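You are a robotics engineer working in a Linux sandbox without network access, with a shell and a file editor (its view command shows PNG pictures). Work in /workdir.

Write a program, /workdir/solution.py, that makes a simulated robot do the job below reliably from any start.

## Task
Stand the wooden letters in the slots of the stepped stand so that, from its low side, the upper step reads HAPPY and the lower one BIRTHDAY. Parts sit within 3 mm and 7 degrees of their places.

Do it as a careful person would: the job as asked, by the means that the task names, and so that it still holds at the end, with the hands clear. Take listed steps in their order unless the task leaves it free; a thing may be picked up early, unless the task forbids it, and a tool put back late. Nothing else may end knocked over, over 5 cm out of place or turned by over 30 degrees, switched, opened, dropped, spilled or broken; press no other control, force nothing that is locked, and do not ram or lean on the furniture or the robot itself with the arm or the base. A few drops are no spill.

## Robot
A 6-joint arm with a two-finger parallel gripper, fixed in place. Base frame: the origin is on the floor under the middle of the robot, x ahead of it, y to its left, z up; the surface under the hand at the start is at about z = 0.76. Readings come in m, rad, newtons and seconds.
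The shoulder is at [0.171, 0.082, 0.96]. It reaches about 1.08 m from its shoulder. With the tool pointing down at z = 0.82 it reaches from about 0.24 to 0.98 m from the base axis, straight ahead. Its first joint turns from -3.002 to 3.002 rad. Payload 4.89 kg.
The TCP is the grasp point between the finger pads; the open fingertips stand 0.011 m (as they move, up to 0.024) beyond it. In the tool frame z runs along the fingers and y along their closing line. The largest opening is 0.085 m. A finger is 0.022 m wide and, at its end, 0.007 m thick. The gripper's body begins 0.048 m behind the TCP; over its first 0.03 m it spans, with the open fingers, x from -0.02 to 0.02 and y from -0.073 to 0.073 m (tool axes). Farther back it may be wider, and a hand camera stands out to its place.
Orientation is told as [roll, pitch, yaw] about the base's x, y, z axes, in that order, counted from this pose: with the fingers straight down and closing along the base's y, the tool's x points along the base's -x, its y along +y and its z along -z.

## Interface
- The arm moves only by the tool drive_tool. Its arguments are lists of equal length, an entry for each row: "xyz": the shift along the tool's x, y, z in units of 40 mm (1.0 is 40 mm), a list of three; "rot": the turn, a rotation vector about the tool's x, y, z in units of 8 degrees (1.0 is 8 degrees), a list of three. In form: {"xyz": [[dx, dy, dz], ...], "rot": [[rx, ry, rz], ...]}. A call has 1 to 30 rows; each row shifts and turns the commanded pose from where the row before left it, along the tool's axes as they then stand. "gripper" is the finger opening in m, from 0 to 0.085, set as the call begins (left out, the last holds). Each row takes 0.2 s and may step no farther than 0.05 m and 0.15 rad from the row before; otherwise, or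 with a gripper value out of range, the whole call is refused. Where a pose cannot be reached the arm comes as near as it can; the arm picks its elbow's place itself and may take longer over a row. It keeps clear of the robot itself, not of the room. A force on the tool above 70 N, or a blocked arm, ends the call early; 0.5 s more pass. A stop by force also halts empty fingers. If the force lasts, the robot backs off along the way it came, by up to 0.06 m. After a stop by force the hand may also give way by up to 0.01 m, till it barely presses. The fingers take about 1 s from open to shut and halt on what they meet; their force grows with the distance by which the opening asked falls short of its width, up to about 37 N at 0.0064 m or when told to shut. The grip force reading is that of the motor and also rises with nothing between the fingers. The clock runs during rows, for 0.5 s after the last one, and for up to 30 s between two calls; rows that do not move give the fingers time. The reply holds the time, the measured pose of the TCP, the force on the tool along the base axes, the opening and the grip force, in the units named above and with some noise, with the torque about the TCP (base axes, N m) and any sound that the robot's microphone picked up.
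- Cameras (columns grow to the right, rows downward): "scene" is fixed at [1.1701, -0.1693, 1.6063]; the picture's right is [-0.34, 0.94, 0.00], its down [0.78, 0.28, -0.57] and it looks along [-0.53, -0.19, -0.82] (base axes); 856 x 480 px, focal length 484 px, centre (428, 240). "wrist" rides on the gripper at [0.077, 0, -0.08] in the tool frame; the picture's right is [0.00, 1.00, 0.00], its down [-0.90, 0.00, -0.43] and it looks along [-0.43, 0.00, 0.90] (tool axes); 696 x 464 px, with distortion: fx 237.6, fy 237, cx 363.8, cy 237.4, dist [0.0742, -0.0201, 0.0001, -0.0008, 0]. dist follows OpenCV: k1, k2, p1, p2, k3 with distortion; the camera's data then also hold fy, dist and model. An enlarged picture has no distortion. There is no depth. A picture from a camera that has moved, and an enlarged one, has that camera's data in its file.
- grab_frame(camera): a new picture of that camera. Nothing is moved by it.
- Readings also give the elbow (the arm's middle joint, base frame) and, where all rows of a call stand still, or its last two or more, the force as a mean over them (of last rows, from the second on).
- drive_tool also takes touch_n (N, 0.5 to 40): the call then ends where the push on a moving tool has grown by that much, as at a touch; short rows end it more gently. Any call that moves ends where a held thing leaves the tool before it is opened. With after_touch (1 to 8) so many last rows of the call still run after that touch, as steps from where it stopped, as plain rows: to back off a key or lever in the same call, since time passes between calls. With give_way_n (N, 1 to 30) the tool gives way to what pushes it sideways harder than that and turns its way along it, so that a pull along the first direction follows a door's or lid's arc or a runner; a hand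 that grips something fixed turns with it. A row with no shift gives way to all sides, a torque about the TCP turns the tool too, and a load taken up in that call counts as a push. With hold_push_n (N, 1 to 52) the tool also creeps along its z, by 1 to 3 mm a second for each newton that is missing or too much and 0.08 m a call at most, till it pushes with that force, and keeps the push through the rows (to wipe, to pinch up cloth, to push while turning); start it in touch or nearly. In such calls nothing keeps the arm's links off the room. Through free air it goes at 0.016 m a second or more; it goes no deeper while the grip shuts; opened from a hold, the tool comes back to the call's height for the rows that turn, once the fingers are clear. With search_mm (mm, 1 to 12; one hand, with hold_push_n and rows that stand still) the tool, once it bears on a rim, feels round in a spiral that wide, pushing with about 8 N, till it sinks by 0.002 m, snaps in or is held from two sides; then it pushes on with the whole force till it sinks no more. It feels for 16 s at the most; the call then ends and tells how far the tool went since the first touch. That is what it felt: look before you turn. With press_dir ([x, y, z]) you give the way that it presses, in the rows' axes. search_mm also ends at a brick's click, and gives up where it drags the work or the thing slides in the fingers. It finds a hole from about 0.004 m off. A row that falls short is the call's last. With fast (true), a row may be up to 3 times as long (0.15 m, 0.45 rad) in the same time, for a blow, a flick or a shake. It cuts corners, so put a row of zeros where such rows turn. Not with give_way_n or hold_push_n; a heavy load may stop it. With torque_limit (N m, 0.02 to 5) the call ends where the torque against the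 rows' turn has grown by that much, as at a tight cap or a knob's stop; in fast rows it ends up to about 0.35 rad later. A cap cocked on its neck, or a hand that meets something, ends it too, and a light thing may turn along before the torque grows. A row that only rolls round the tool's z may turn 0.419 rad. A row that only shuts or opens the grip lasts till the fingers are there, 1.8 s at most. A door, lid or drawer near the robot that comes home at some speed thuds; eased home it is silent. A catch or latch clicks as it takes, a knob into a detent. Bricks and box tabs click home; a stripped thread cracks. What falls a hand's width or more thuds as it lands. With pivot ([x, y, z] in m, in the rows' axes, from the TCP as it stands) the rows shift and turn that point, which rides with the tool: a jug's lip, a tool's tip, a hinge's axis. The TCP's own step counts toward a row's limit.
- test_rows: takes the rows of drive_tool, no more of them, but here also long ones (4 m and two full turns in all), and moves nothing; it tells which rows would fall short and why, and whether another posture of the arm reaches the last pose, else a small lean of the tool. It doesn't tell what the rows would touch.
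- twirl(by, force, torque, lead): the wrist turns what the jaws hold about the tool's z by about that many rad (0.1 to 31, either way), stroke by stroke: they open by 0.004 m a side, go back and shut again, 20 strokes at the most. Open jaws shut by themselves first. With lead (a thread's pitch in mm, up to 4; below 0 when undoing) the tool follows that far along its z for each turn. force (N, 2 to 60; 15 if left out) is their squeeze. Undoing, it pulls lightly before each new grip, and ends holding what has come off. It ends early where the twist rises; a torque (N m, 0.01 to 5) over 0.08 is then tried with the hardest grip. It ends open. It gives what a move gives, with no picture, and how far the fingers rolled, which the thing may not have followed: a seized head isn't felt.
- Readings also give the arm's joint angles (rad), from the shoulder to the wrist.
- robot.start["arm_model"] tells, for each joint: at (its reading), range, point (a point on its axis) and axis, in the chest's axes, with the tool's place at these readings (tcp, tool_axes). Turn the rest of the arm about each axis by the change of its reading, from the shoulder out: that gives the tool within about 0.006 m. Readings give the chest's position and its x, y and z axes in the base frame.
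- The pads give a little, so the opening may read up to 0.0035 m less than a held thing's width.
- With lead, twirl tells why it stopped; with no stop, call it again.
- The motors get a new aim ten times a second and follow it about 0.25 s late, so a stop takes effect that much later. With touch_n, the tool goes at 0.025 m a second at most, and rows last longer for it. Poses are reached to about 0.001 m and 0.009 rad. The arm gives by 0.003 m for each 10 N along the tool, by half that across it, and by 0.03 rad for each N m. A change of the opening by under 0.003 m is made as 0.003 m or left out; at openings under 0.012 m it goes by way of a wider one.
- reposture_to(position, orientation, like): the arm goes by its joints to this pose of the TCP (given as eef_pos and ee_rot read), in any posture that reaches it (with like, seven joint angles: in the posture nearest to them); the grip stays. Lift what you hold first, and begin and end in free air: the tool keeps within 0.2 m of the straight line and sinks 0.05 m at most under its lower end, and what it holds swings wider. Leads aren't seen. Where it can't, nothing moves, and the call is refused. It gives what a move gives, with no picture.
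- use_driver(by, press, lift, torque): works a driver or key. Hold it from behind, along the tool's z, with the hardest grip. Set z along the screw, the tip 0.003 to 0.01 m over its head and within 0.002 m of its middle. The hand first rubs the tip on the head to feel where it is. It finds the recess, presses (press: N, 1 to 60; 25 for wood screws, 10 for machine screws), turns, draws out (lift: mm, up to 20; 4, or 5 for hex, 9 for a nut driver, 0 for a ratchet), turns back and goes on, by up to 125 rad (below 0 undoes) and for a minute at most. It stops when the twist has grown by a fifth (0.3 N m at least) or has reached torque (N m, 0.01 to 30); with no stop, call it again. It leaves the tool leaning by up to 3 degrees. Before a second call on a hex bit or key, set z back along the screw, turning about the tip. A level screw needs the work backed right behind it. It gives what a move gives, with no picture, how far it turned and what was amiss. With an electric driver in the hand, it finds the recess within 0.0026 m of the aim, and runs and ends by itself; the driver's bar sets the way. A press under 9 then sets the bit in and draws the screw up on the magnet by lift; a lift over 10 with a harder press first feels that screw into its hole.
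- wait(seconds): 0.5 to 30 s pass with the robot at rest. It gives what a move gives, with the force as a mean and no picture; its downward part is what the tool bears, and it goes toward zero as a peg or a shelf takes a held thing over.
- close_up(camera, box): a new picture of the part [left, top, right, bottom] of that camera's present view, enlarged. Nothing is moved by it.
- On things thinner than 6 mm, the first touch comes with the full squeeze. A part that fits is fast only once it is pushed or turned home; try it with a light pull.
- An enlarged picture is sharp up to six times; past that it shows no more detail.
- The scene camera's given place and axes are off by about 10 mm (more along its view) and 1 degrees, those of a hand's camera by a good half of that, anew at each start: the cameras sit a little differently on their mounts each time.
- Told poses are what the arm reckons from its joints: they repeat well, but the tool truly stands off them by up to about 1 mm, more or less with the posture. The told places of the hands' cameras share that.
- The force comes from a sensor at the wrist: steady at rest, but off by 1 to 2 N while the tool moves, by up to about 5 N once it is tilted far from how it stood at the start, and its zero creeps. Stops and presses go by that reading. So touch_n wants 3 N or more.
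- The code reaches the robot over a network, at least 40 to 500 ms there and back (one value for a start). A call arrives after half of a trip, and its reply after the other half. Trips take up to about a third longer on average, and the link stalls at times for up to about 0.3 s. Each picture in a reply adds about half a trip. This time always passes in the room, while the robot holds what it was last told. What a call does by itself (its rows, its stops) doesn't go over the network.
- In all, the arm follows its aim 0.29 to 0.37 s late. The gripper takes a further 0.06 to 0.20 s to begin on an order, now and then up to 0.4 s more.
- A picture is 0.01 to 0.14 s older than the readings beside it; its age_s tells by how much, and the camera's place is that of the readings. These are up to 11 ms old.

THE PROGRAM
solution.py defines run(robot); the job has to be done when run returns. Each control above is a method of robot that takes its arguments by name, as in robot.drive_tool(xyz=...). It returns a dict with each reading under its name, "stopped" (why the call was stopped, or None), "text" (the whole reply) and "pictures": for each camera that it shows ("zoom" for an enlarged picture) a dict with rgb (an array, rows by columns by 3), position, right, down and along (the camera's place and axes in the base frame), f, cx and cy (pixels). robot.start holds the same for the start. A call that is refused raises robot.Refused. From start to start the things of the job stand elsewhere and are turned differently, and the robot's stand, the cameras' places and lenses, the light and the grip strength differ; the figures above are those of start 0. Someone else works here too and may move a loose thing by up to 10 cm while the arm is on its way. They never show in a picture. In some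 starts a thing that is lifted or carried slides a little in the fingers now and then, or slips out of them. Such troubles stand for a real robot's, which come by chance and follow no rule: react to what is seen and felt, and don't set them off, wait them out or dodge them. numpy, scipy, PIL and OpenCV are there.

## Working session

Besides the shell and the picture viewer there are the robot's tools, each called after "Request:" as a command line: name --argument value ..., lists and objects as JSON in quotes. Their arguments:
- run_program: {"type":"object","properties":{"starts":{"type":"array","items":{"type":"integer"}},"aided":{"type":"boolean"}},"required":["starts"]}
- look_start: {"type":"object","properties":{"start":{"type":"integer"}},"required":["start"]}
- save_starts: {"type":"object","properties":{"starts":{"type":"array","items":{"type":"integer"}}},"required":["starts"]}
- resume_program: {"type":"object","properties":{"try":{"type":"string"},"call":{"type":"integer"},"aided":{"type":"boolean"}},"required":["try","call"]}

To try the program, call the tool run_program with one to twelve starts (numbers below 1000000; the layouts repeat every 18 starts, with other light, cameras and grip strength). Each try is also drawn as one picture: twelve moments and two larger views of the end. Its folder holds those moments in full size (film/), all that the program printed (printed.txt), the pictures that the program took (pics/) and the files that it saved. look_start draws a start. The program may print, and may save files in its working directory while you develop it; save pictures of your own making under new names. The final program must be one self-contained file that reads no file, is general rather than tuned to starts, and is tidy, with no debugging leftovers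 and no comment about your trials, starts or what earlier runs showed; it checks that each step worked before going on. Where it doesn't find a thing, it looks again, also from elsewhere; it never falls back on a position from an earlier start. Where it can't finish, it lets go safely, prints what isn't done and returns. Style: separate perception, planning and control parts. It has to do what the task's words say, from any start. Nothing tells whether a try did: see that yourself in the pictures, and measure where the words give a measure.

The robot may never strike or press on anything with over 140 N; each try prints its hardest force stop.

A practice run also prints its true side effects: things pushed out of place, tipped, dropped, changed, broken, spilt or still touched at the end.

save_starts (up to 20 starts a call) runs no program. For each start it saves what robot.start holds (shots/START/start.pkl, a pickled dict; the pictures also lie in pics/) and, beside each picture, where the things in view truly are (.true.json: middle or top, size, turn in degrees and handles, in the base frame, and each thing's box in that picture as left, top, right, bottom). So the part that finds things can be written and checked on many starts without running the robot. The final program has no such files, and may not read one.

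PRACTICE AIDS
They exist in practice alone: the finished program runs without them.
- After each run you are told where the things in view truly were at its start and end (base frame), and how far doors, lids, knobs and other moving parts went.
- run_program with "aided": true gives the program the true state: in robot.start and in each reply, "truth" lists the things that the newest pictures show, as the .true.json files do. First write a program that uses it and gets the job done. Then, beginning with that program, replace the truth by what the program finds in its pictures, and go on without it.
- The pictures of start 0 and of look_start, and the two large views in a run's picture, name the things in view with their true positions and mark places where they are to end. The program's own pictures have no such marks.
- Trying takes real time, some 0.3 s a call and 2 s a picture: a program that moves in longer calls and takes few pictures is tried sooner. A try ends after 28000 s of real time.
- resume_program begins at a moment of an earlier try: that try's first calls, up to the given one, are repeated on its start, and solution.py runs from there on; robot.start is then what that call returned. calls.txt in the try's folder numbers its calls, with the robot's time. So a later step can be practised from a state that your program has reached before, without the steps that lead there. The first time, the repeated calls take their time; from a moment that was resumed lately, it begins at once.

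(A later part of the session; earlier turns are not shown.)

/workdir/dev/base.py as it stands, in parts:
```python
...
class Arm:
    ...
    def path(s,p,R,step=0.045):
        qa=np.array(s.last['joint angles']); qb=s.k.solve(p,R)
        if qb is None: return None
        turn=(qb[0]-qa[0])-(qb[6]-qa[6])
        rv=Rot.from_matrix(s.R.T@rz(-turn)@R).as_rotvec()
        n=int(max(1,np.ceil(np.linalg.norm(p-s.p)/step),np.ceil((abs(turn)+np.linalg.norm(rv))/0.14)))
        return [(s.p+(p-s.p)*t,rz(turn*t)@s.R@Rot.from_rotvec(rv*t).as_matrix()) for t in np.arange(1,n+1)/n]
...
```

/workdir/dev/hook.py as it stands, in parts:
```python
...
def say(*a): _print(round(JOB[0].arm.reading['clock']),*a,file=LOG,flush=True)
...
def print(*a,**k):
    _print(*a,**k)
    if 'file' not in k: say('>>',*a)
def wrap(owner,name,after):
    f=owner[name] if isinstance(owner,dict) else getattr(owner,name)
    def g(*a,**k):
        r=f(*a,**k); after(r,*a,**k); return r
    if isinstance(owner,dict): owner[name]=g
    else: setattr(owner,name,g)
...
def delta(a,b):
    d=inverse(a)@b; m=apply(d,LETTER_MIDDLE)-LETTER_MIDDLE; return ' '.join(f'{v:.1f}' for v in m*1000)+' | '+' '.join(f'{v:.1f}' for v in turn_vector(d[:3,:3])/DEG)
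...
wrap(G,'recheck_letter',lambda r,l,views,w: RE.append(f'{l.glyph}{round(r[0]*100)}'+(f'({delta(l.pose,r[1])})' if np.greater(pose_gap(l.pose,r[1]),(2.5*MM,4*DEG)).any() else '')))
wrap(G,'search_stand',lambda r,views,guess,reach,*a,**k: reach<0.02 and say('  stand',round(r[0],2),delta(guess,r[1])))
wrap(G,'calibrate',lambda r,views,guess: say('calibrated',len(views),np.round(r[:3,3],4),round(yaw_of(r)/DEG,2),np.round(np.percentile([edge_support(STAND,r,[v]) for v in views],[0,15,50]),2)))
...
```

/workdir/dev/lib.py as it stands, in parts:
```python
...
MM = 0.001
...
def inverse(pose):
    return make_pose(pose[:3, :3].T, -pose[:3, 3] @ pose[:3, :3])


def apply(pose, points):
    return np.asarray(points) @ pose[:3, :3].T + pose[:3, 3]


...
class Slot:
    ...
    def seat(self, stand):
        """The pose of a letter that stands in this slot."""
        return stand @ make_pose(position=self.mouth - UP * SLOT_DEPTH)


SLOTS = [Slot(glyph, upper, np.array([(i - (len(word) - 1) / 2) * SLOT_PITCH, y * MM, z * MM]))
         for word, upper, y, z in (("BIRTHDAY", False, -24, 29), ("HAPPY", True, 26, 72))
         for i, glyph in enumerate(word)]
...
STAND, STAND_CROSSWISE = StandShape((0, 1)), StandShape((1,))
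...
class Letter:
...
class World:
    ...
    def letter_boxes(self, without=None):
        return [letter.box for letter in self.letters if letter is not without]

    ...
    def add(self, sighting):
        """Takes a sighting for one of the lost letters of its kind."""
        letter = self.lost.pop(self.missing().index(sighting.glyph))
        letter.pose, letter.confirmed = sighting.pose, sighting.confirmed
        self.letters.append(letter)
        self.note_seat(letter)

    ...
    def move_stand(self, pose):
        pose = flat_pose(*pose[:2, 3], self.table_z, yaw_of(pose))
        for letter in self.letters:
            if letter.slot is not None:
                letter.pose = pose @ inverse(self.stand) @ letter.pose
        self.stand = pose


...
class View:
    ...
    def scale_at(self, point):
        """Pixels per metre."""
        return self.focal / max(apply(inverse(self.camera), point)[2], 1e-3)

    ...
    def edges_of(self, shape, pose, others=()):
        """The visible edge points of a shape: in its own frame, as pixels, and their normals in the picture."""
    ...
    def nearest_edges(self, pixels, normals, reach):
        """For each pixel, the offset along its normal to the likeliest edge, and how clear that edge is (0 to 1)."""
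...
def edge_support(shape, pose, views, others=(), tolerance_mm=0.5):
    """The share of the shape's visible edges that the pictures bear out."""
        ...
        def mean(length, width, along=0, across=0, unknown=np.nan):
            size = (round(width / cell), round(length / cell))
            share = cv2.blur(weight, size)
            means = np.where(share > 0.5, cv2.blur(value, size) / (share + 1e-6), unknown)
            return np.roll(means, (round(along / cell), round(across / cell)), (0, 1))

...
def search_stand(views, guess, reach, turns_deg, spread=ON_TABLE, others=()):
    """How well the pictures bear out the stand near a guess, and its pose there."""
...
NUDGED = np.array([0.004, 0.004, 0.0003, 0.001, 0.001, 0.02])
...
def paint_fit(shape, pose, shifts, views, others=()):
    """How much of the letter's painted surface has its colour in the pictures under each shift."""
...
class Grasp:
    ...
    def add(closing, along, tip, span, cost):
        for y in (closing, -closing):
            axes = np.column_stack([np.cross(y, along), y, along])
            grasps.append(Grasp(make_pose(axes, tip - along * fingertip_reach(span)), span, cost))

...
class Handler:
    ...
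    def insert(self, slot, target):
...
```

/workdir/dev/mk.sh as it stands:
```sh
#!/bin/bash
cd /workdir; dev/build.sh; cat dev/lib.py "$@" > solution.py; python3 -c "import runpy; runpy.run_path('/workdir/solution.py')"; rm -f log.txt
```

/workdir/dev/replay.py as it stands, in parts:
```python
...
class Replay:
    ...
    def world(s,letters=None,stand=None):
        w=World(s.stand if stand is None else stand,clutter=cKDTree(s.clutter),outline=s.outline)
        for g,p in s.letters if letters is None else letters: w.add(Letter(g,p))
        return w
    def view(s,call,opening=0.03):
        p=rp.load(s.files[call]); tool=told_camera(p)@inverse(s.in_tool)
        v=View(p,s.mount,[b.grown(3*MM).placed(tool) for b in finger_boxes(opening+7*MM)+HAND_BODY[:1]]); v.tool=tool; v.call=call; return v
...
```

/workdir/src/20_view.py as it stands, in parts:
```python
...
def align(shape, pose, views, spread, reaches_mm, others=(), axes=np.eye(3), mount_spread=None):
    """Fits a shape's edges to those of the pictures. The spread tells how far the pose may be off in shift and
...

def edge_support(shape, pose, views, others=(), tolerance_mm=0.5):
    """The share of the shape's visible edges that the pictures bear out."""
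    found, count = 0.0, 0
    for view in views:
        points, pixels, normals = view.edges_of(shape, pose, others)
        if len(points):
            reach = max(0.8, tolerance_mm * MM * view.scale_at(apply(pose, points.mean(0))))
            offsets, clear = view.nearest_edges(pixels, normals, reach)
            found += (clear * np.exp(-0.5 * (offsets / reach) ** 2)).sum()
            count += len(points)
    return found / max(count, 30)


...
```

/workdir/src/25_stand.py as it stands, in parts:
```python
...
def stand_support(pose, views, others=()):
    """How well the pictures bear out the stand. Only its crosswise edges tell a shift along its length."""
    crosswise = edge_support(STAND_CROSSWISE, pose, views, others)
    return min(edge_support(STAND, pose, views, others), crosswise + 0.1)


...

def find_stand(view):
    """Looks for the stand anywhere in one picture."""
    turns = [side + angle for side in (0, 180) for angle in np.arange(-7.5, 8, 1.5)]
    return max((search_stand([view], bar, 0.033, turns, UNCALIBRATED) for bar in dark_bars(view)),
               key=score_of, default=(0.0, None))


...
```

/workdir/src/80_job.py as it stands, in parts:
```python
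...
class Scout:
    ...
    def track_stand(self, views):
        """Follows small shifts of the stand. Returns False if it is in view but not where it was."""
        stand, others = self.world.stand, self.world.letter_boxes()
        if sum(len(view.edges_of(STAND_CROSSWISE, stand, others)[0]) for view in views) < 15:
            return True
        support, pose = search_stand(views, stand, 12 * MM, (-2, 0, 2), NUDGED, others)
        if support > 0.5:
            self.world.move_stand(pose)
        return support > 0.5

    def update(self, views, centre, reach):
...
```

```bash
cd /workdir; cat dev/mont.py dev/replay.py; grep -nE " (5[4-9][0-9]|6[0-4][0-9])\.[0-9]" runs/014_start36/calls.txt | cut -c1-150 | grep close_up | head -40; cat runs/014_start29/log.txt | grep -E "stand|LOOKED|WIGG|MOVE" | cut -c1-120
```

```text
import sys,cv2,numpy as np,glob
sys.path.append('/workdir/dev'); from rp import *
P=pictures(sys.argv[1]); ids=sys.argv[2].split(','); cols=int(sys.argv[3]) if len(sys.argv)>3 else 3
w=int(sys.argv[4]) if len(sys.argv)>4 else 464
ims=[]
for i in ids:
    im=cv2.imread(P[int(i)]); im=cv2.resize(im,(w,w*2//3),interpolation=cv2.INTER_AREA); cv2.putText(im,i,(4,18),0,0.6,(255,255,255),2); ims.append(im)
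while len(ims)%cols: ims.append(ims[0]*0)
cv2.imwrite('view/m.png',np.vstack([np.hstack(ims[i:i+cols]) for i in range(0,len(ims),cols)]))
import sys,os; sys.path.insert(0,'/workdir/dev')
from lib import *
import lib,pickle,time,rp,glob
class Replay:
    def __init__(s,run,start_pose=None):
        s.files=rp.pictures(run); s.dir=glob.glob(f'/workdir/runs/{run}*')[0]
        s.times={int(l.split()[0]):float(l.split()[1]) for l in open(s.dir+'/calls.txt')}
        s.mount=Mount(); s.in_tool=make_pose(Rotation.from_matrix(np.column_stack([[0,1,0],[-.902,0,-.431],[-.431,0,.902]])).as_matrix(),(0.077,0,-0.08))
        cache=f'/tmp/replay_{os.path.basename(s.dir)}.pkl'
        if not os.path.exists(cache):
            t=float(open(s.dir+'/log.txt').readline().split()[0])+0.6
            V=[s.view(c,0.085) for c in s.files if s.times[c]<=t]
            guess=Scout.stand_in(V[:24:3][1:]+V[:1]); telling=[v for v in V if v.shows(apply(guess,STAND.points)).mean()>0.4]
            stand=calibrate(telling,guess); s.mount.table_rgb=table_colour(telling,stand); w=World(stand)
            find_missing(w,V,table_area(stand[:3,3],0.7,5*MM),[standing_sightings]); map_table(V,w)
            pickle.dump((s.mount.offset,s.mount.table_rgb,stand,[(l.glyph,l.pose) for l in w.letters],w.clutter.data,w.outline),open(cache,'wb'))
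        s.mount.offset,s.mount.table_rgb,s.stand,s.letters,s.clutter,s.outline=pickle.load(open(cache,'rb'))
    def world(s,letters=None,stand=None):
        w=World(s.stand if stand is None else stand,clutter=cKDTree(s.clutter),outline=s.outline)
        for g,p in s.letters if letters is None else letters: w.add(Letter(g,p))
        return w
    def view(s,call,opening=0.03):
        p=rp.load(s.files[call]); tool=told_camera(p)@inverse(s.in_tool)
        v=View(p,s.mount,[b.grown(3*MM).placed(tool) for b in finger_boxes(opening+7*MM)+HAND_BODY[:1]]); v.tool=tool; v.call=call; return v
    def at(s,t,n,opening=0.03): return [s.view(c,opening) for c in [c for c in s.files if s.times[c]<=t+0.6][-n:]]
def tell(l): return (l.glyph,np.round(l.middle,3).tolist(),round(np.arccos(np.clip(l.pose[2,2],-1,1))/DEG),l.slot is not None)
238:238 540.4 s close_up
242:242 548.0 s close_up
244:244 553.7 s close_up
245:245 554.2 s close_up
250:250 566.0 s close_up
253:253 571.9 s close_up
254:254 572.2 s close_up
256:256 576.5 s close_up
257:257 576.9 s close_up
260:260 585.6 s close_up
261:261 586.0 s close_up
263:263 590.2 s close_up
264:264 590.5 s close_up
267:267 600.1 s close_up
271:271 607.9 s close_up
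273:273 614.3 s close_up
274:274 614.9 s close_up
278:278 623.4 s close_up
283:283 633.0 s close_up
285:285 637.7 s close_up
286:286 638.1 s close_up
288:288 643.6 s close_up
289:289 643.9 s close_up
291:291 648.6 s close_up
292:292 649.0 s close_up
57 LOOKED 27 A72/76/21 B72 D63/19 H74/69/15 I79 P71/73 R72/9/34 T77 Y73/74/28 missing [] []
57 MOVE Y slot 15 tilt 0 cost 0.7 [ 0.543 -0.107  0.789] real 81
104   stand 0.88 0.0 -0.6 0.0 | -0.0 -0.0 -0.0
116   stand 0.88 0.2 0.2 0.0 | -0.0 0.0 -0.0
116 MOVE B slot 15 tilt 0 cost 0.8 [ 0.411 -0.364  0.79 ] real 126
138   stand 0.91 -0.1 -0.0 0.0 | -0.0 0.0 0.0
149   stand 0.85 0.2 -0.2 0.1 | -0.0 0.0 0.0
149 MOVE A slot 15 tilt 0 cost 1.0 [0.74  0.017 0.789] real 156
175   stand 0.85 -0.6 0.6 0.1 | -0.0 -0.0 -0.1
186   stand 0.85 -0.3 0.0 0.1 | -0.0 0.0 -0.0
186 MOVE I slot 15 tilt 0 cost 1.3 [ 0.89  -0.005  0.789] real 185
208   stand 0.87 0.8 -0.6 0.0 | -0.0 -0.0 -0.0
220   stand 0.83 -0.5 0.4 0.2 | -0.0 0.0 0.1
220 MOVE H slot 15 tilt 10 cost 1.3 [ 0.978 -0.011  0.79 ] real 213
244   stand 0.88 -0.5 0.1 0.2 | -0.0 -0.0 -0.0
255   WIGGLE 1.0
260   stand 0.84 -0.0 0.2 0.2 | -0.0 0.0 0.0
260 MOVE R slot 15 tilt 0 cost 1.7 [ 0.626 -0.176  0.789] real 249
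283   stand 0.9 0.3 -0.4 0.1 | -0.0 0.0 0.1
297   stand 0.87 0.2 0.3 0.1 | -0.0 -0.0 -0.0
297 MOVE D slot 15 tilt 0 cost 1.7 [ 0.464 -0.419  0.79 ] real 281
319   stand 0.88 0.5 -0.3 0.1 | -0.0 -0.0 -0.1
332   stand 0.85 -0.2 0.3 0.1 | -0.0 0.0 -0.0
332 MOVE T slot 15 tilt 40 cost 5.8 [ 0.561 -0.402  0.79 ] real 308
367   WIGGLE 1.0
372   stand 0.58 -0.3 -0.1 0.0 | -0.0 0.0 0.3
372 MOVE P slot 15 tilt 0 cost 0.5 [ 0.436 -0.246  0.79 ] real 347
400   stand 0.68 0.3 0.3 0.2 | -0.0 0.0 -0.3
400 LOOKED 8 I66 T71 A71 H66 R67 B62 A66 H65 D71 missing [] []
400 MOVE P slot 15 tilt 0 cost 0.5 [ 0.436 -0.246  0.79 ] real 368
422   stand 0.79 -0.2 -0.3 0.0 | 0.0 0.0 0.1
434   stand 0.79 0.2 0.1 -0.0 | 0.0 0.0 -0.1
434 MOVE A slot 15 tilt 0 cost 0.7 [0.886 0.081 0.79 ] real 395
458   stand 0.69 -0.5 -0.1 0.0 | 0.0 -0.0 -0.0
469   stand 0.8 0.2 -0.0 -0.0 | 0.0 -0.0 -0.0
469 MOVE H slot 15 tilt 0 cost 1.1 [ 0.643 -0.121  0.789] real 422
489   stand 0.51 -0.9 0.2 0.0 | 0.0 0.0 -0.1
501   stand 0.83 0.8 0.1 -0.0 | 0.0 -0.0 0.2
501 MOVE P slot 15 tilt 0 cost 1.4 [ 0.501 -0.354  0.79 ] real 451
535   stand 0.76 0.2 -0.4 -0.0 | 0.0 0.0 -0.1
535 MOVE Y park 35 tilt 30 cost 2.2 [ 1.043 -0.056  0.789] real 481
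564 MOVE Y slot 15 tilt 10 cost 1.1 [0.91  0.001 0.789] real 503
585   stand 0.74 -0.0 -0.3 0.1 | 0.0 -0.0 0.4
597   WIGGLE 1.0
603   stand 0.55 -0.0 0.3 -0.0 | 0.0 -0.0 -0.2
603 NO MOVE [] real 538
625   stand 0.64 0.0 0.3 0.1 | 0.0 -0.0 -0.0
625 LOOKED 8 I68 T71 A77 H67 Y74 P74 R75 B65 P75 H65 D70 missing [] []
625 NO MOVE [] real 554
630 >> The stand reads HAPPY BIRTHDAY.
```

```bash
cd /workdir; cat > dev/t2.py <<'E'
import sys; sys.path.insert(0,'/workdir/dev')
from replay import *
r=Replay('014_start36')
w=r.world(letters=[])
for s in SLOTS[:-1]: w.add(Letter(s.glyph,s.seat(w.stand)))
ims=[]
for c in (245,250,274,283):
    v=r.view(c,0.023)
    others=w.letter_boxes()
    sup,pose=search_stand([v],w.stand,12*MM,(-2,0,2),NUDGED,others)
    print(c,sup,edge_support(STAND,pose,[v],others),edge_support(STAND_CROSSWISE,pose,[v],others),len(v.edges_of(STAND,pose,others)[0]),len(v.edges_of(STAND_CROSSWISE,pose,others)[0]))
    im=v.rgb[...,::-1].copy()
    pts,px,n=v.edges_of(STAND,pose,others)
    reach=max(0.8,0.5*MM*v.scale_at(apply(pose,pts.mean(0))))
    off,clear=v.nearest_edges(px,n,reach); good=clear*np.exp(-0.5*(off/reach)**2)
    for p,g in zip(px,good): cv2.circle(im,tuple(np.int32(p.round())),2,(0,int(255*g),int(255*(1-g))),-1)
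    ims.append(im)
cv2.imwrite('view/m.png',np.vstack([np.hstack(ims[:2]),np.hstack(ims[2:])]))
E
OMP_NUM_THREADS=1 python3 dev/t2.py
```

```text
245 0.3986845123975675 0.5568832148957458 0.29868451239756755 119 28
250 0.6088765177511619 0.8247749767788288 0.5088765177511619 99 18
274 0.6537345607192646 0.6537345607192646 0.5725663306884231 167 21
283 0.7367257333398233 0.7647911497671325 0.6367257333398233 158 25
```

View /workdir/view/m.png

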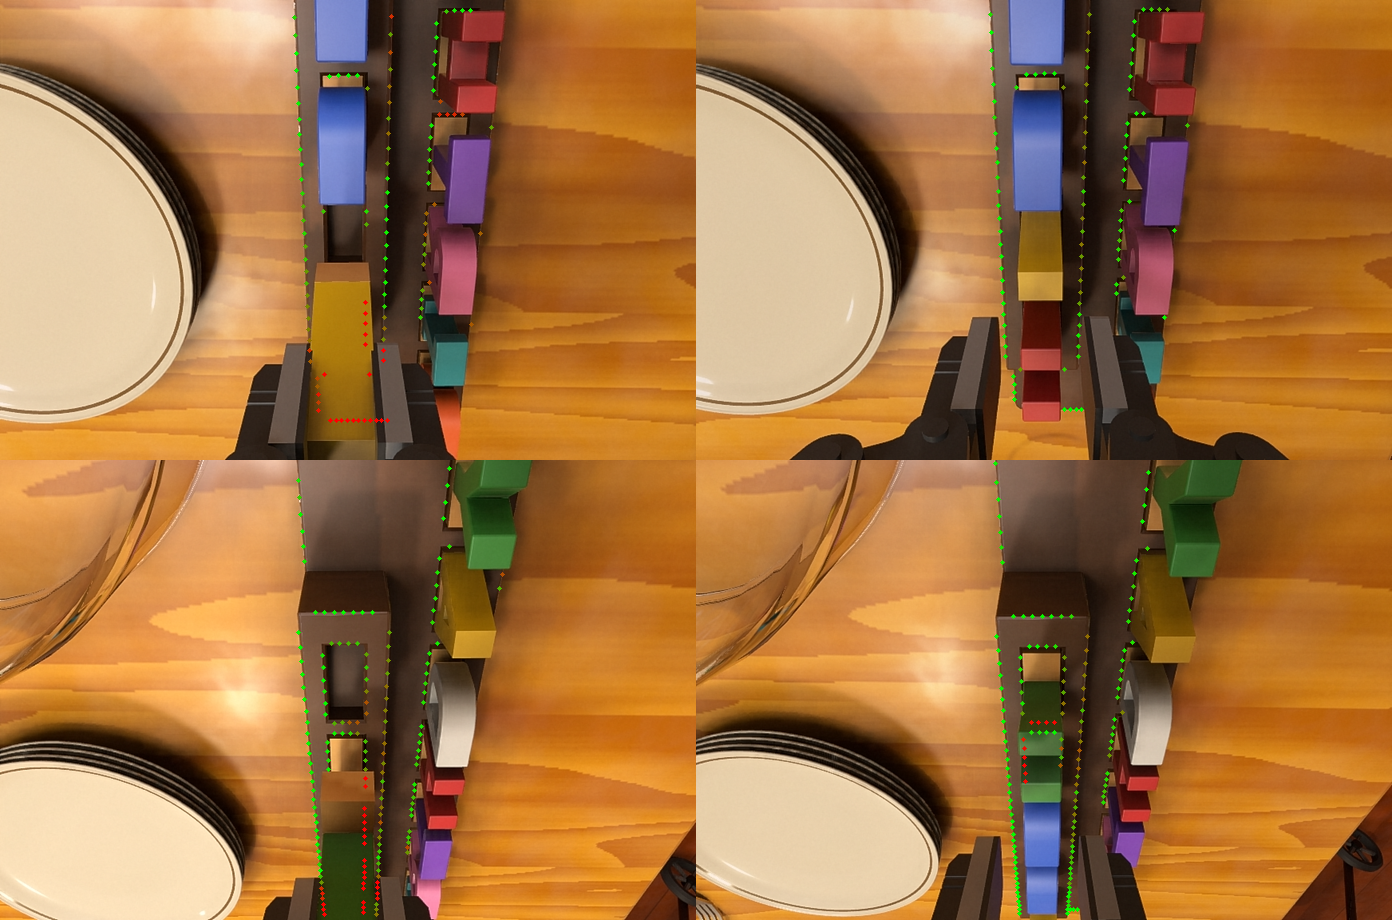

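```bash
cd /workdir; python3 - <<'E'
import re
def sub(f,a,b):
    s=open(f).read(); assert s.count(a)==1,(f,a,s.count(a)); open(f,'w').write(s.replace(a,b))
sub('src/20_view.py','''def edge_support(shape, pose, views, others=(), tolerance_mm=0.5):
    """The share of the shape's visible edges that the pictures bear out."""
    found, count = 0.0, 0
    for view in views:
        points, pixels, normals = view.edges_of(shape, pose, others)
        if len(points):
            reach = max(0.8, tolerance_mm * MM * view.scale_at(apply(pose, points.mean(0))))
            offsets, clear = view.nearest_edges(pixels, normals, reach)
            found += (clear * np.exp(-0.5 * (offsets / reach) ** 2)).sum()
            count += len(points)
    return found / max(count, 30)
''','''def edge_matches(shape, pose, views, others=()):
    """For each visible edge point of the shape, how well the pictures bear it out, from 0 to 1."""
    matches = []
    for view in views:
        points, pixels, normals = view.edges_of(shape, pose, others)
        if len(points):
            reach = max(0.8, 0.5 * MM * view.scale_at(apply(pose, points.mean(0))))
            offsets, clear = view.nearest_edges(pixels, normals, reach)
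            matches.extend(clear * np.exp(-0.5 * (offsets / reach) ** 2))
    return matches


def edge_support(shape, pose, views, others=()):
    """The share of the shape's visible edges that the pictures bear out; low if little of it is in view."""
    matches = edge_matches(shape, pose, views, others)
    return sum(matches) / max(len(matches), 30)
''')
sub('src/25_stand.py','''    crosswise = edge_support(STAND_CROSSWISE, pose, views, others)
    return min(edge_support(STAND, pose, views, others), crosswise + 0.1)
''','''    crosswise = np.mean(edge_matches(STAND_CROSSWISE, pose, views, others) + [0.6] * 5)
    return min(edge_support(STAND, pose, views, others), crosswise + 0.1)
''')
sub('src/25_stand.py','''def find_stand(view):''','''def follow_stand(views, world):
    """How well the pictures bear out the stand at or close to its last known pose, and its pose there."""
    others = world.letter_boxes()
    pose = align(STAND, world.stand, views, NUDGED / 2, (1.5, 1, 0.7, 0.5), others)
    support = stand_support(pose, views, others)
    if support < 0.65:
        better, elsewhere = search_stand(views, world.stand, 12 * MM, (-2, 0, 2), NUDGED, others)
        if better > support + 0.08:
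            support, pose = better, elsewhere
    paints = [paint_fit(letter.shape, pose @ inverse(world.stand) @ letter.pose, np.zeros((1, 3)), views, others)
              for letter in world.letters if letter.slot]
    return support, pose


def find_stand(view):''')
E
grep -n "tolerance_mm" src/*.py; ls -la --time-style=full-iso runs/014_start29/pics | sed -n '4,5p;$p'; ls -la --time-style=full-iso runs/014_start36/pics | sed -n '4,5p;$p'; ls -la --time-style=full-iso runs/014_start*/log.txt
```

```text
-rw-r--r-- 1 agent agent    197 1970-01-01 00:00:00.000000000 +0000 000_scene.json
-rw-r--r-- 1 agent agent 605591 1970-01-01 00:00:00.000000000 +0000 000_scene.png
-rw-r--r-- 1 agent agent 494880 1970-01-01 00:00:00.000000000 +0000 337_zoom.png
-rw-r--r-- 1 agent agent    199 1970-01-01 00:00:00.000000000 +0000 000_scene.json
-rw-r--r-- 1 agent agent 639880 1970-01-01 00:00:00.000000000 +0000 000_scene.png
-rw-r--r-- 1 agent agent 428420 1970-01-01 00:00:00.000000000 +0000 337_zoom.png
-rw-r--r-- 1 agent agent 6344 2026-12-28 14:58:35.166686233 +0000 runs/014_start29/log.txt
-rw-r--r-- 1 agent agent 6095 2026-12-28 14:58:45.783808219 +0000 runs/014_start36/log.txt
```

```bash
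cd /workdir; cat > dev/ed.py <<'E'
def sub(f,a,b):
    f='/workdir/'+f
    s=open(f).read(); assert s.count(a)==1,(f,a,s.count(a)); open(f,'w').write(s.replace(a,b))
E
python3 - <<'E'
import sys; sys.path.insert(0,'dev')
from ed import sub
sub('src/25_stand.py','''            support, pose = better, elsewhere
    paints = [paint_fit(letter.shape, pose @ inverse(world.stand) @ letter.pose, np.zeros((1, 3)), views, others)
              for letter in world.letters if letter.slot]
''','''            return better, elsewhere
''')
sub('src/80_job.py','''        """Follows small shifts of the stand. Returns False if it is in view but not where it was."""
        stand, others = self.world.stand, self.world.letter_boxes()
        if sum(len(view.edges_of(STAND_CROSSWISE, stand, others)[0]) for view in views) < 15:
            return True
        support, pose = search_stand(views, stand, 12 * MM, (-2, 0, 2), NUDGED, others)
        if support > 0.5:
            self.world.move_stand(pose)
        return support > 0.5
''','''        """Follows small shifts of the stand. Returns False if it is in view but not where it was."""
        if len(edge_matches(STAND, self.world.stand, views, self.world.letter_boxes())) < 40:
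            return True
        support, pose = follow_stand(views, self.world)
        if support > 0.5:
            self.world.move_stand(pose)
        return support > 0.5
''')
sub('dev/hook.py','''wrap(G,'search_stand',lambda r,views,guess,reach,*a,**k: reach<0.02 and say('  stand',round(r[0],2),delta(guess,r[1])))''',
'''wrap(G,'follow_stand',lambda r,views,w: say('  stand',round(r[0],2),delta(w.stand,r[1])))''')
E
dev/mk.sh dev/hook.py; cat dev/t_all.py; cat dev/ds.py | head -40
```

```text
from ds import *
cal=pickle.load(open('/workdir/dev/cal.pkl','rb'))
for i in map(int,sys.argv[1:]):
    D=load(i); V,wm,sm=views(D); T,wm.offset=cal[i]; L=true_letters(D); t=time.time()
    W=[v for v in V if v.tag[0] in('tile','stand','wide')]; wm.table_rgb=table_colour(W,T); w=World(T)
    area=table_area(T[:3,3],0.65,0.005); S=[s for g in SHAPES for s in standing_sightings(g,W,area,w.boxes(),2+2*w.missing().count(g))]
    def good(l):
        return any(g==l.glyph and pose_gap(q,l.pose)[0]<0.004 and (pose_gap(q,l.pose)[1]<0.1 or g in SYMMETRIC and pose_gap(q,l.pose)[1]>3.04) for g,q in L)
    admit(w,S); t1=time.time()
    print(i,round(t1-t),'missing',w.missing(),'bad',[l.glyph for l in w.letters if not good(l)],'low',[(l.glyph,round(s*100)) for s,l in S if l in w.letters and s<0.62],'false',[(l.glyph,round(s*100)) for s,l in S if s>0.42 and not good(l)])
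    w.letters=[Letter(g,q) for g,q in L]; map_table(W,w); pickle.dump(w,open(f'/tmp/world{i}.pkl','wb'))
import sys; sys.path.insert(0,'/workdir/dev')
from lib import *
import lib, pickle, time
from data import load, letters, thing
def hand_at(pose,opening=0.085):
    T=make_pose(pose[1],pose[0]); return [b.grown(0.004).placed(T) for b in finger_boxes(opening)+HAND_BODY[:1]]
def views(D):
    wm,sm=Mount(),Mount(); out=[]
    for d in D['views']:
        v=View(d['pic'],wm,hand_at(d['pose'])) if d['cam']=='wrist' else View(d['pic'],sm)
        v.tag=d['tag']; v.rec=d; out.append(v)
    return out,wm,sm
def true_stand(D):
    t=thing(D,'stand'); return flat_pose(*t['centre'][:2],0.76,np.radians(t['yaw']))
def true_letters(D): return [(g,flat_pose(c[0],c[1],0.76,y)) for g,c,y in letters(D)]
def draw(v,items,im=None,r=10):
    im=v.rgb[:,:,::-1].copy() if im is None else im
    for shape,pose in items:
        for u in v.edges_of(shape,pose)[1]: cv2.circle(im,tuple(np.round(u*16).astype(int)),r,(0,255,0),-1,cv2.LINE_AA,4)
    return im
def sheet(ims,cols,name='a',size=None):
    if size: ims=[cv2.resize(i,size,interpolation=cv2.INTER_AREA) for i in ims]
    ims=list(ims)
    while len(ims)%cols: ims.append(ims[0]*0)
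    cv2.imwrite(f'/workdir/view/{name}.png',np.vstack([np.hstack(ims[k:k+cols]) for k in range(0,len(ims),cols)]))
```

Request:
run_program --starts '[38,44,46,52,51,47]'

```text
start 38: the program ran to its end; ended at 770 s after 348 calls; force stops 0; side effects: none; picture: runs/015_start38/film.png
truly, at the start (base frame, m): stepped letter stand middle [0.778, -0.351, 0.796], turned -136.0 degrees; red wooden letter middle [0.645, -0.352, 0.791], turned 118.0 degrees; yellow wooden letter middle [1.057, 0.003, 0.791], turned 40.0 degrees; blue wooden letter middle [0.322, -0.554, 0.791], turned 119.0 degrees; blue wooden letter middle [0.387, -0.629, 0.791], turned 67.0 degrees; green wooden letter middle [0.823, -0.133, 0.791], turned -79.0 degrees; orange wooden letter middle [0.458, -0.506, 0.791], turned -53.0 degrees; teal wooden letter middle [0.734, -0.26, 0.791], turned -100.0 degrees; pink wooden letter middle [0.766, -0.215, 0.791], turned 111.0 degrees; purple wooden letter middle [0.518, -0.473, 0.791], turned -114.0 degrees; red wooden letter middle [0.818, -0.063, 0.791], turned 32.0 degrees; white wooden letter middle [0.428, -0.582, 0.791], turned 69.0 degrees; yellow wooden letter middle [0.652, -0.195, 0.791], turned 129.0 degrees; green wooden letter middle [1.002, -0.251, 0.791], turned 97.0 degrees
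truly, at the end (base frame, m): stepped letter stand middle [0.778, -0.351, 0.796], turned -136.0 degrees; red wooden letter middle [0.86, -0.309, 0.851], turned 43.0 degrees; yellow wooden letter middle [0.828, -0.34, 0.851], turned 44.0 degrees; blue wooden letter middle [0.765, -0.4, 0.851], turned -136.0 degrees; blue wooden letter middle [0.797, -0.37, 0.851], turned -136.0 degrees; green wooden letter middle [0.65, -0.44, 0.808], turned -136.0 degrees; orange wooden letter middle [0.873, -0.227, 0.808], turned -137.0 degrees; teal wooden letter middle [0.841, -0.258, 0.808], turned -136.0 degrees; pink wooden letter middle [0.81, -0.288, 0.808], turned -136.0 degrees; purple wooden letter middle [0.778, -0.319, 0.808], turned -136.0 degrees; red wooden letter middle [0.746, -0.349, 0.808], turned 44.0 degrees; white wooden letter middle [0.714, -0.38, 0.808], turned -136.0 degrees; yellow wooden letter middle [0.682, -0.41, 0.808], turned 44.0 degrees; green wooden letter middle [0.732, -0.43, 0.851], turned 43.0 degrees; side plate middle [0.955, -0.473, 0.789], turned -70.0 degrees; side plate middle [0.955, -0.473, 0.782], turned -43.0 degrees
Setback: the A sits too badly in the fingers.
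The stand reads HAPPY BIRTHDAY.

start 44: the program ran to its end; ended at 886 s after 377 calls; force stops 0; side effects: none; picture: runs/015_start44/film.png
truly, at the start (base frame, m): stepped letter stand middle [0.697, -0.355, 0.796], turned -137.0 degrees; red wooden letter middle [0.519, -0.405, 0.791], turned -33.0 degrees; yellow wooden letter middle [0.595, -0.228, 0.791], turned 96.0 degrees; blue wooden letter middle [0.451, -0.399, 0.791], turned 76.0 degrees; blue wooden letter middle [0.591, -0.308, 0.791], turned -85.0 degrees; green wooden letter middle [1.086, -0.107, 0.791], turned -110.0 degrees; orange wooden letter middle [0.355, -0.421, 0.791], turned -132.0 degrees; teal wooden letter middle [0.83, -0.153, 0.791], turned -140.0 degrees; pink wooden letter middle [0.679, -0.211, 0.791], turned -10.0 degrees; purple wooden letter middle [0.558, -0.54, 0.791], turned -68.0 degrees; red wooden letter middle [0.677, -0.145, 0.791], turned -44.0 degrees; white wooden letter middle [0.457, -0.518, 0.791], turned 151.0 degrees; yellow wooden letter middle [0.964, -0.146, 0.791], turned -22.0 degrees; green wooden letter middle [0.736, -0.166, 0.791], turned -31.0 degrees; glass cake dome middle [0.7, -0.672, 0.862], turned -45.0 degrees
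truly, at the end (base frame, m): stepped letter stand middle [0.697, -0.355, 0.796], turned -137.0 degrees; red wooden letter middle [0.664, -0.352, 0.808], turned 43.0 degrees; yellow wooden letter middle [0.601, -0.413, 0.808], turned 43.0 degrees; blue wooden letter middle [0.714, -0.374, 0.851], turned -136.0 degrees; blue wooden letter middle [0.683, -0.404, 0.851], turned -137.0 degrees; green wooden letter middle [0.65, -0.434, 0.851], turned -137.0 degrees; orange wooden letter middle [0.792, -0.232, 0.808], turned -137.0 degrees; teal wooden letter middle [0.76, -0.262, 0.808], turned -137.0 degrees; pink wooden letter middle [0.728, -0.293, 0.808], turned -137.0 degrees; purple wooden letter middle [0.696, -0.323, 0.808], turned -137.0 degrees; red wooden letter middle [0.686, -0.175, 0.767], turned 45.0 degrees; white wooden letter middle [0.632, -0.382, 0.808], turned -137.0 degrees; yellow wooden letter middle [0.747, -0.343, 0.851], turned 43.0 degrees; green wooden letter middle [0.568, -0.443, 0.808], turned -137.0 degrees; side plate middle [0.919, -0.438, 0.789], turned -70.0 degrees; side plate middle [0.92, -0.438, 0.782], turned -43.0 degrees
Setback: the arm stopped in row 5: the held thing left the tool.
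Setback: the Y has slipped out of the fingers.
Setback: the arm stopped in row 10: the held thing left the tool.
Setback: the H has slipped out of the fingers.
Not done: the H on the upper step.

start 46: the program ran to its end; ended at 738 s after 318 calls; force stops 0; side effects: none; picture: runs/015_start46/film.png
truly, at the start (base frame, m): stepped letter stand middle [0.672, -0.375, 0.796], turned -135.0 degrees; red wooden letter middle [0.499, -0.329, 0.791], turned 51.0 degrees; yellow wooden letter middle [0.803, -0.093, 0.791], turned -26.0 degrees; blue wooden letter middle [0.502, -0.57, 0.791], turned 72.0 degrees; blue wooden letter middle [0.56, -0.344, 0.791], turned 135.0 degrees; green wooden letter middle [0.818, -0.184, 0.791], turned 23.0 degrees; orange wooden letter middle [0.395, -0.497, 0.791], turned 52.0 degrees; teal wooden letter middle [0.684, -0.175, 0.791], turned -55.0 degrees; pink wooden letter middle [0.537, -0.278, 0.791], turned -110.0 degrees; purple wooden letter middle [0.326, -0.546, 0.791], turned 74.0 degrees; red wooden letter middle [1.022, -0.065, 0.791], turned -74.0 degrees; white wooden letter middle [0.434, -0.537, 0.791], turned -25.0 degrees; yellow wooden letter middle [0.747, -0.145, 0.791], turned 56.0 degrees; green wooden letter middle [0.657, -0.237, 0.791], turned -5.0 degrees
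truly, at the end (base frame, m): stepped letter stand middle [0.672, -0.375, 0.796], turned -135.0 degrees; red wooden letter middle [0.641, -0.374, 0.808], turned 45.0 degrees; yellow wooden letter middle [0.722, -0.362, 0.851], turned -135.0 degrees; blue wooden letter middle [0.66, -0.425, 0.851], turned -135.0 degrees; blue wooden letter middle [0.691, -0.393, 0.851], turned -135.0 degrees; green wooden letter middle [0.547, -0.467, 0.808], turned 45.0 degrees; orange wooden letter middle [0.764, -0.25, 0.808], turned -135.0 degrees; teal wooden letter middle [0.733, -0.281, 0.808], turned -135.0 degrees; pink wooden letter middle [0.702, -0.312, 0.808], turned -135.0 degrees; purple wooden letter middle [0.671, -0.343, 0.808], turned 45.0 degrees; red wooden letter middle [0.753, -0.331, 0.851], turned -135.0 degrees; white wooden letter middle [0.609, -0.406, 0.808], turned -135.0 degrees; yellow wooden letter middle [0.577, -0.436, 0.808], turned 45.0 degrees; green wooden letter middle [0.628, -0.457, 0.851], turned 45.0 degrees; side plate middle [0.884, -0.474, 0.789], turned -70.0 degrees; side plate middle [0.884, -0.474, 0.782], turned -43.0 degrees
Setback: the P sits too badly in the fingers.
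The stand reads HAPPY BIRTHDAY.

start 52: the program ran to its end; ended at 71 s after 35 calls; force stops 0; side effects: none; picture: runs/015_start52/film.png
truly, at the start (base frame, m): stepped letter stand middle [0.85, -0.285, 0.796], turned 46.0 degrees; red wooden letter middle [0.623, -0.462, 0.791], turned -66.0 degrees; yellow wooden letter middle [0.736, -0.163, 0.791], turned 62.0 degrees; blue wooden letter middle [0.419, -0.512, 0.791], turned -85.0 degrees; blue wooden letter middle [0.649, -0.332, 0.791], turned 179.0 degrees; green wooden letter middle [0.776, -0.244, 0.791], turned 81.0 degrees; orange wooden letter middle [0.604, -0.531, 0.791], turned 62.0 degrees; teal wooden letter middle [0.939, -0.056, 0.791], turned -103.0 degrees; pink wooden letter middle [0.704, -0.216, 0.791], turned 93.0 degrees; purple wooden letter middle [0.599, -0.373, 0.791], turned 145.0 degrees; red wooden letter middle [0.84, 0.01, 0.791], turned 53.0 degrees; white wooden letter middle [0.689, -0.281, 0.791], turned 2.0 degrees; yellow wooden letter middle [1.055, -0.055, 0.791], turned 65.0 degrees; green wooden letter middle [0.814, -0.159, 0.791], turned 114.0 degrees; blue washing bowl middle [0.396, -0.721, 0.801], turned -45.0 degrees
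truly, at the end (base frame, m): stepped letter stand middle [0.85, -0.285, 0.796], turned 46.0 degrees; red wooden letter middle [0.623, -0.462, 0.791], turned -66.0 degrees; yellow wooden letter middle [0.736, -0.163, 0.791], turned 62.0 degrees; blue wooden letter middle [0.419, -0.512, 0.791], turned -85.0 degrees; blue wooden letter middle [0.649, -0.332, 0.791], turned 179.0 degrees; green wooden letter middle [0.776, -0.244, 0.791], turned 81.0 degrees; orange wooden letter middle [0.604, -0.531, 0.791], turned 62.0 degrees; teal wooden letter middle [0.939, -0.056, 0.791], turned -103.0 degrees; pink wooden letter middle [0.704, -0.216, 0.791], turned 93.0 degrees; purple wooden letter middle [0.599, -0.373, 0.791], turned 145.0 degrees; red wooden letter middle [0.84, 0.01, 0.791], turned 53.0 degrees; white wooden letter middle [0.689, -0.281, 0.791], turned 2.0 degrees; yellow wooden letter middle [1.055, -0.055, 0.791], turned 65.0 degrees; green wooden letter middle [0.814, -0.159, 0.791], turned 114.0 degrees; side plate middle [1.025, -0.403, 0.789], turned -70.0 degrees
Stopped: the arm did not get to where it was sent.
Not done: the B on the lower step.
Not done: the I on the lower step.
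Not done: the R on the lower step.
Not done: the T on the lower step.
Not done: the H on the lower step.
Not done: the D on the lower step.
Not done: the A on the lower step.
Not done: the Y on the lower step.
Not done: the H on the upper step.
Not done: the A on the upper step.
Not done: the P on the upper step.
Not done: the P on the upper step.
Not done: the Y on the upper step.

start 51: the program ran to its end; ended at 758 s after 325 calls; force stops 0; side effects: none; picture: runs/015_start51/film.png
truly, at the start (base frame, m): stepped letter stand middle [0.627, -0.389, 0.796], turned 34.0 degrees; red wooden letter middle [0.565, -0.278, 0.791], turned -105.0 degrees; yellow wooden letter middle [1.107, -0.16, 0.791], turned -13.0 degrees; blue wooden letter middle [0.526, -0.608, 0.791], turned 6.0 degrees; blue wooden letter middle [0.458, -0.631, 0.791], turned 10.0 degrees; green wooden letter middle [0.807, -0.239, 0.791], turned -125.0 degrees; orange wooden letter middle [0.248, -0.654, 0.791], turned -29.0 degrees; teal wooden letter middle [0.861, -0.179, 0.791], turned -39.0 degrees; pink wooden letter middle [0.721, -0.144, 0.791], turned 13.0 degrees; purple wooden letter middle [0.42, -0.55, 0.791], turned 166.0 degrees; red wooden letter middle [0.873, -0.054, 0.791], turned 12.0 degrees; white wooden letter middle [0.34, -0.618, 0.791], turned -63.0 degrees; yellow wooden letter middle [0.807, -0.153, 0.791], turned -176.0 degrees; green wooden letter middle [0.965, -0.284, 0.791], turned 0.0 degrees
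truly, at the end (base frame, m): stepped letter stand middle [0.627, -0.389, 0.796], turned 34.0 degrees; red wooden letter middle [0.538, -0.416, 0.851], turned -146.0 degrees; yellow wooden letter middle [0.576, -0.392, 0.851], turned 34.0 degrees; blue wooden letter middle [0.648, -0.343, 0.851], turned 34.0 degrees; blue wooden letter middle [0.612, -0.368, 0.851], turned 34.0 degrees; green wooden letter middle [0.768, -0.324, 0.808], turned -146.0 degrees; orange wooden letter middle [0.512, -0.495, 0.808], turned 34.0 degrees; teal wooden letter middle [0.549, -0.47, 0.808], turned -146.0 degrees; pink wooden letter middle [0.586, -0.446, 0.808], turned 34.0 degrees; purple wooden letter middle [0.621, -0.422, 0.808], turned -146.0 degrees; red wooden letter middle [0.658, -0.397, 0.808], turned 34.0 degrees; white wooden letter middle [0.695, -0.373, 0.808], turned 34.0 degrees; yellow wooden letter middle [0.732, -0.348, 0.808], turned -146.0 degrees; green wooden letter middle [0.686, -0.319, 0.851], turned 34.0 degrees; side plate middle [0.919, -0.509, 0.789], turned -70.0 degrees; side plate middle [0.92, -0.509, 0.782], turned -43.0 degrees
Setback: the A sits too badly in the fingers.
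The stand reads HAPPY BIRTHDAY.

start 47: the program ran to its end; ended at 649 s after 325 calls; force stops 0; side effects: none; picture: runs/015_start47/film.png
truly, at the start (base frame, m): stepped letter stand middle [0.706, -0.217, 0.796], turned -133.0 degrees; red wooden letter middle [0.643, -0.12, 0.791], turned -31.0 degrees; yellow wooden letter middle [0.74, 0.018, 0.791], turned 89.0 degrees; blue wooden letter middle [0.436, -0.245, 0.791], turned -122.0 degrees; blue wooden letter middle [0.501, -0.353, 0.791], turned 8.0 degrees; green wooden letter middle [1.041, -0.056, 0.791], turned -107.0 degrees; orange wooden letter middle [0.411, -0.363, 0.791], turned -79.0 degrees; teal wooden letter middle [0.89, -0.005, 0.791], turned -42.0 degrees; pink wooden letter middle [0.626, -0.175, 0.791], turned 111.0 degrees; purple wooden letter middle [0.561, -0.401, 0.791], turned 16.0 degrees; red wooden letter middle [0.977, -0.011, 0.791], turned -140.0 degrees; white wooden letter middle [0.464, -0.418, 0.791], turned 2.0 degrees; yellow wooden letter middle [0.885, 0.082, 0.791], turned -115.0 degrees; green wooden letter middle [0.543, -0.106, 0.791], turned 12.0 degrees
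truly, at the end (base frame, m): stepped letter stand middle [0.706, -0.218, 0.796], turned -133.0 degrees; red wooden letter middle [0.785, -0.17, 0.851], turned 48.0 degrees; yellow wooden letter middle [0.614, -0.282, 0.808], turned 48.0 degrees; blue wooden letter middle [0.696, -0.268, 0.851], turned -132.0 degrees; blue wooden letter middle [0.726, -0.235, 0.851], turned -133.0 degrees; green wooden letter middle [0.665, -0.3, 0.851], turned -133.0 degrees; orange wooden letter middle [0.794, -0.088, 0.808], turned -133.0 degrees; teal wooden letter middle [0.764, -0.12, 0.808], turned -133.0 degrees; pink wooden letter middle [0.733, -0.153, 0.808], turned -132.0 degrees; purple wooden letter middle [0.704, -0.186, 0.808], turned 47.0 degrees; red wooden letter middle [0.674, -0.217, 0.808], turned -133.0 degrees; white wooden letter middle [0.645, -0.25, 0.808], turned -133.0 degrees; yellow wooden letter middle [0.755, -0.202, 0.851], turned -133.0 degrees; green wooden letter middle [0.585, -0.315, 0.808], turned 47.0 degrees; side plate middle [0.919, -0.297, 0.789], turned -70.0 degrees; side plate middle [0.92, -0.297, 0.782], turned -43.0 degrees
Setback: the T sits too badly in the fingers.
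The stand reads HAPPY BIRTHDAY.
```

```bash
cd /workdir; ls runs/015_start44 | head -20; cat runs/015_start52/log.txt; tail -8 runs/015_start52/calls.txt; echo; grep -vE "^[0-9]+   (along|stand 0|lower|sight)" runs/015_start44/log.txt | cut -c1-250
```

```text
calls.txt
film
film.png
log.txt
pics
printed.txt
solution.py
world855.npy
world881.npy
71 >> Stopped: the arm did not get to where it was sent.
71 >> Not done: the B on the lower step.
71 >> Not done: the I on the lower step.
71 >> Not done: the R on the lower step.
71 >> Not done: the T on the lower step.
71 >> Not done: the H on the lower step.
71 >> Not done: the D on the lower step.
71 >> Not done: the A on the lower step.
71 >> Not done: the Y on the lower step.
71 >> Not done: the H on the upper step.
71 >> Not done: the A on the upper step.
71 >> Not done: the P on the upper step.
71 >> Not done: the P on the upper step.
71 >> Not done: the Y on the upper step.
28 44.0 s close_up
29 60.6 s drive_tool
30 61.0 s close_up
31 65.5 s drive_tool
32 65.9 s close_up
33 68.3 s drive_tool
34 69.7 s drive_tool
35 71.0 s drive_tool

62 calibrated 10 [ 0.6962 -0.3552  0.7591] -136.77 [0.76 0.78 0.86]
62 LOOKED 27 A76/76/14/19/27 B64/18/24 D67/10/11 H67/69/43/45 I77 P68/70 R72/37/32 T78 Y68/77/15 missing [] []
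62 MOVE B slot 15 tilt 0 cost 0.6 [ 0.355 -0.421  0.79 ] real 150
126 MOVE D slot 15 tilt 0 cost 1.1 [ 0.456 -0.519  0.79 ] real 190
164 MOVE Y slot 15 tilt 0 cost 1.1 [ 0.735 -0.167  0.79 ] real 221
186 >> Setback: the arm stopped in row 5: the held thing left the tool.
188 >> Setback: the Y has slipped out of the fingers.
215    seated []
215    standi [(np.float64(0.67), 'Y', [0.735, -0.168, 0.79], 0, 0)]
215    fallen [(np.float64(0.67), 'Y', [0.735, -0.168, 0.79], 0, 0)]
215 LOOKED 8 I72 A76 R72 H64 B69 missing [] []
215 MOVE I slot 15 tilt 0 cost 1.1 [ 0.83  -0.153  0.79 ] real 276
267 MOVE H slot 15 tilt 0 cost 1.2 [ 0.519 -0.406  0.79 ] real 313
310 MOVE A slot 15 tilt 0 cost 1.3 [ 0.594 -0.228  0.79 ] real 347
348   WIGGLE 1.0
354 MOVE R slot 15 tilt 0 cost 1.7 [ 0.678 -0.211  0.79 ] real 382
388   WIGGLE 1.0
394 MOVE T slot 15 tilt 20 cost 2.6 [ 0.557 -0.54   0.79 ] real 419
426   WIGGLE 1.0
432 MOVE Y slot 15 tilt 10 cost 1.1 [ 0.735 -0.168  0.79 ] real 456
465   WIGGLE 1.0
471 MOVE P slot 15 tilt 0 cost 0.6 [ 0.59  -0.309  0.79 ] real 499
502 LOOKED 8 T73 I74 A78 R74 P72 D73 H67 B76 Y74 missing [] []
502 MOVE P slot 15 tilt 0 cost 0.6 [ 0.59  -0.308  0.79 ] real 522
536   WIGGLE 1.0
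542 MOVE H slot 15 tilt 0 cost 0.8 [ 0.677 -0.145  0.79 ] real 558
568 >> Setback: the arm stopped in row 10: the held thing left the tool.
569 >> Setback: the H has slipped out of the fingers.
594    seated []
594    standi []
594    fallen [(np.float64(0.67), 'H', [0.729, -0.215, 0.767], 90, -90)]
594 LOOKED 8 T65 Y77 I68 A74 R66 B68 missing [] [('H', [0.729, -0.215, 0.767], 90, -90)]
594 MOVE A slot 15 tilt 10 cost 0.9 [ 0.964 -0.147  0.79 ] real 601
636 MOVE P slot 15 tilt 0 cost 1.3 [ 0.451 -0.4    0.79 ] real 633
674   WIGGLE 1.0
679 MOVE Y park 35 tilt 30 cost 2.4 [ 1.086 -0.107  0.79 ] real 675
710 MOVE Y slot 15 tilt 10 cost 1.0 [ 0.91  -0.126  0.79 ] real 697
746 MOVE H lay 35 tilt 0 cost 4.3 [ 0.729 -0.215  0.767] real 732
786 MOVE H lay 35 tilt 15 cost 3.8 [ 0.684 -0.175  0.767] real 761
823 MOVE H lay 35 tilt 15 cost 3.8 [ 0.685 -0.174  0.767] real 788
855 NO MOVE [('H', [0.685, -0.175, 0.767], 90, -90)] real 809
881 LOOKED 8 T73 Y73 I74 A76 A78 R74 P74 P72 D72 H69 B75 Y70 H77 missing [] [('H', [0.685, -0.175, 0.766], 90, -90)]
881 NO MOVE [('H', [0.685, -0.175, 0.766], 90, -90)] real 827
886 >> Not done: the H on the upper step.
```

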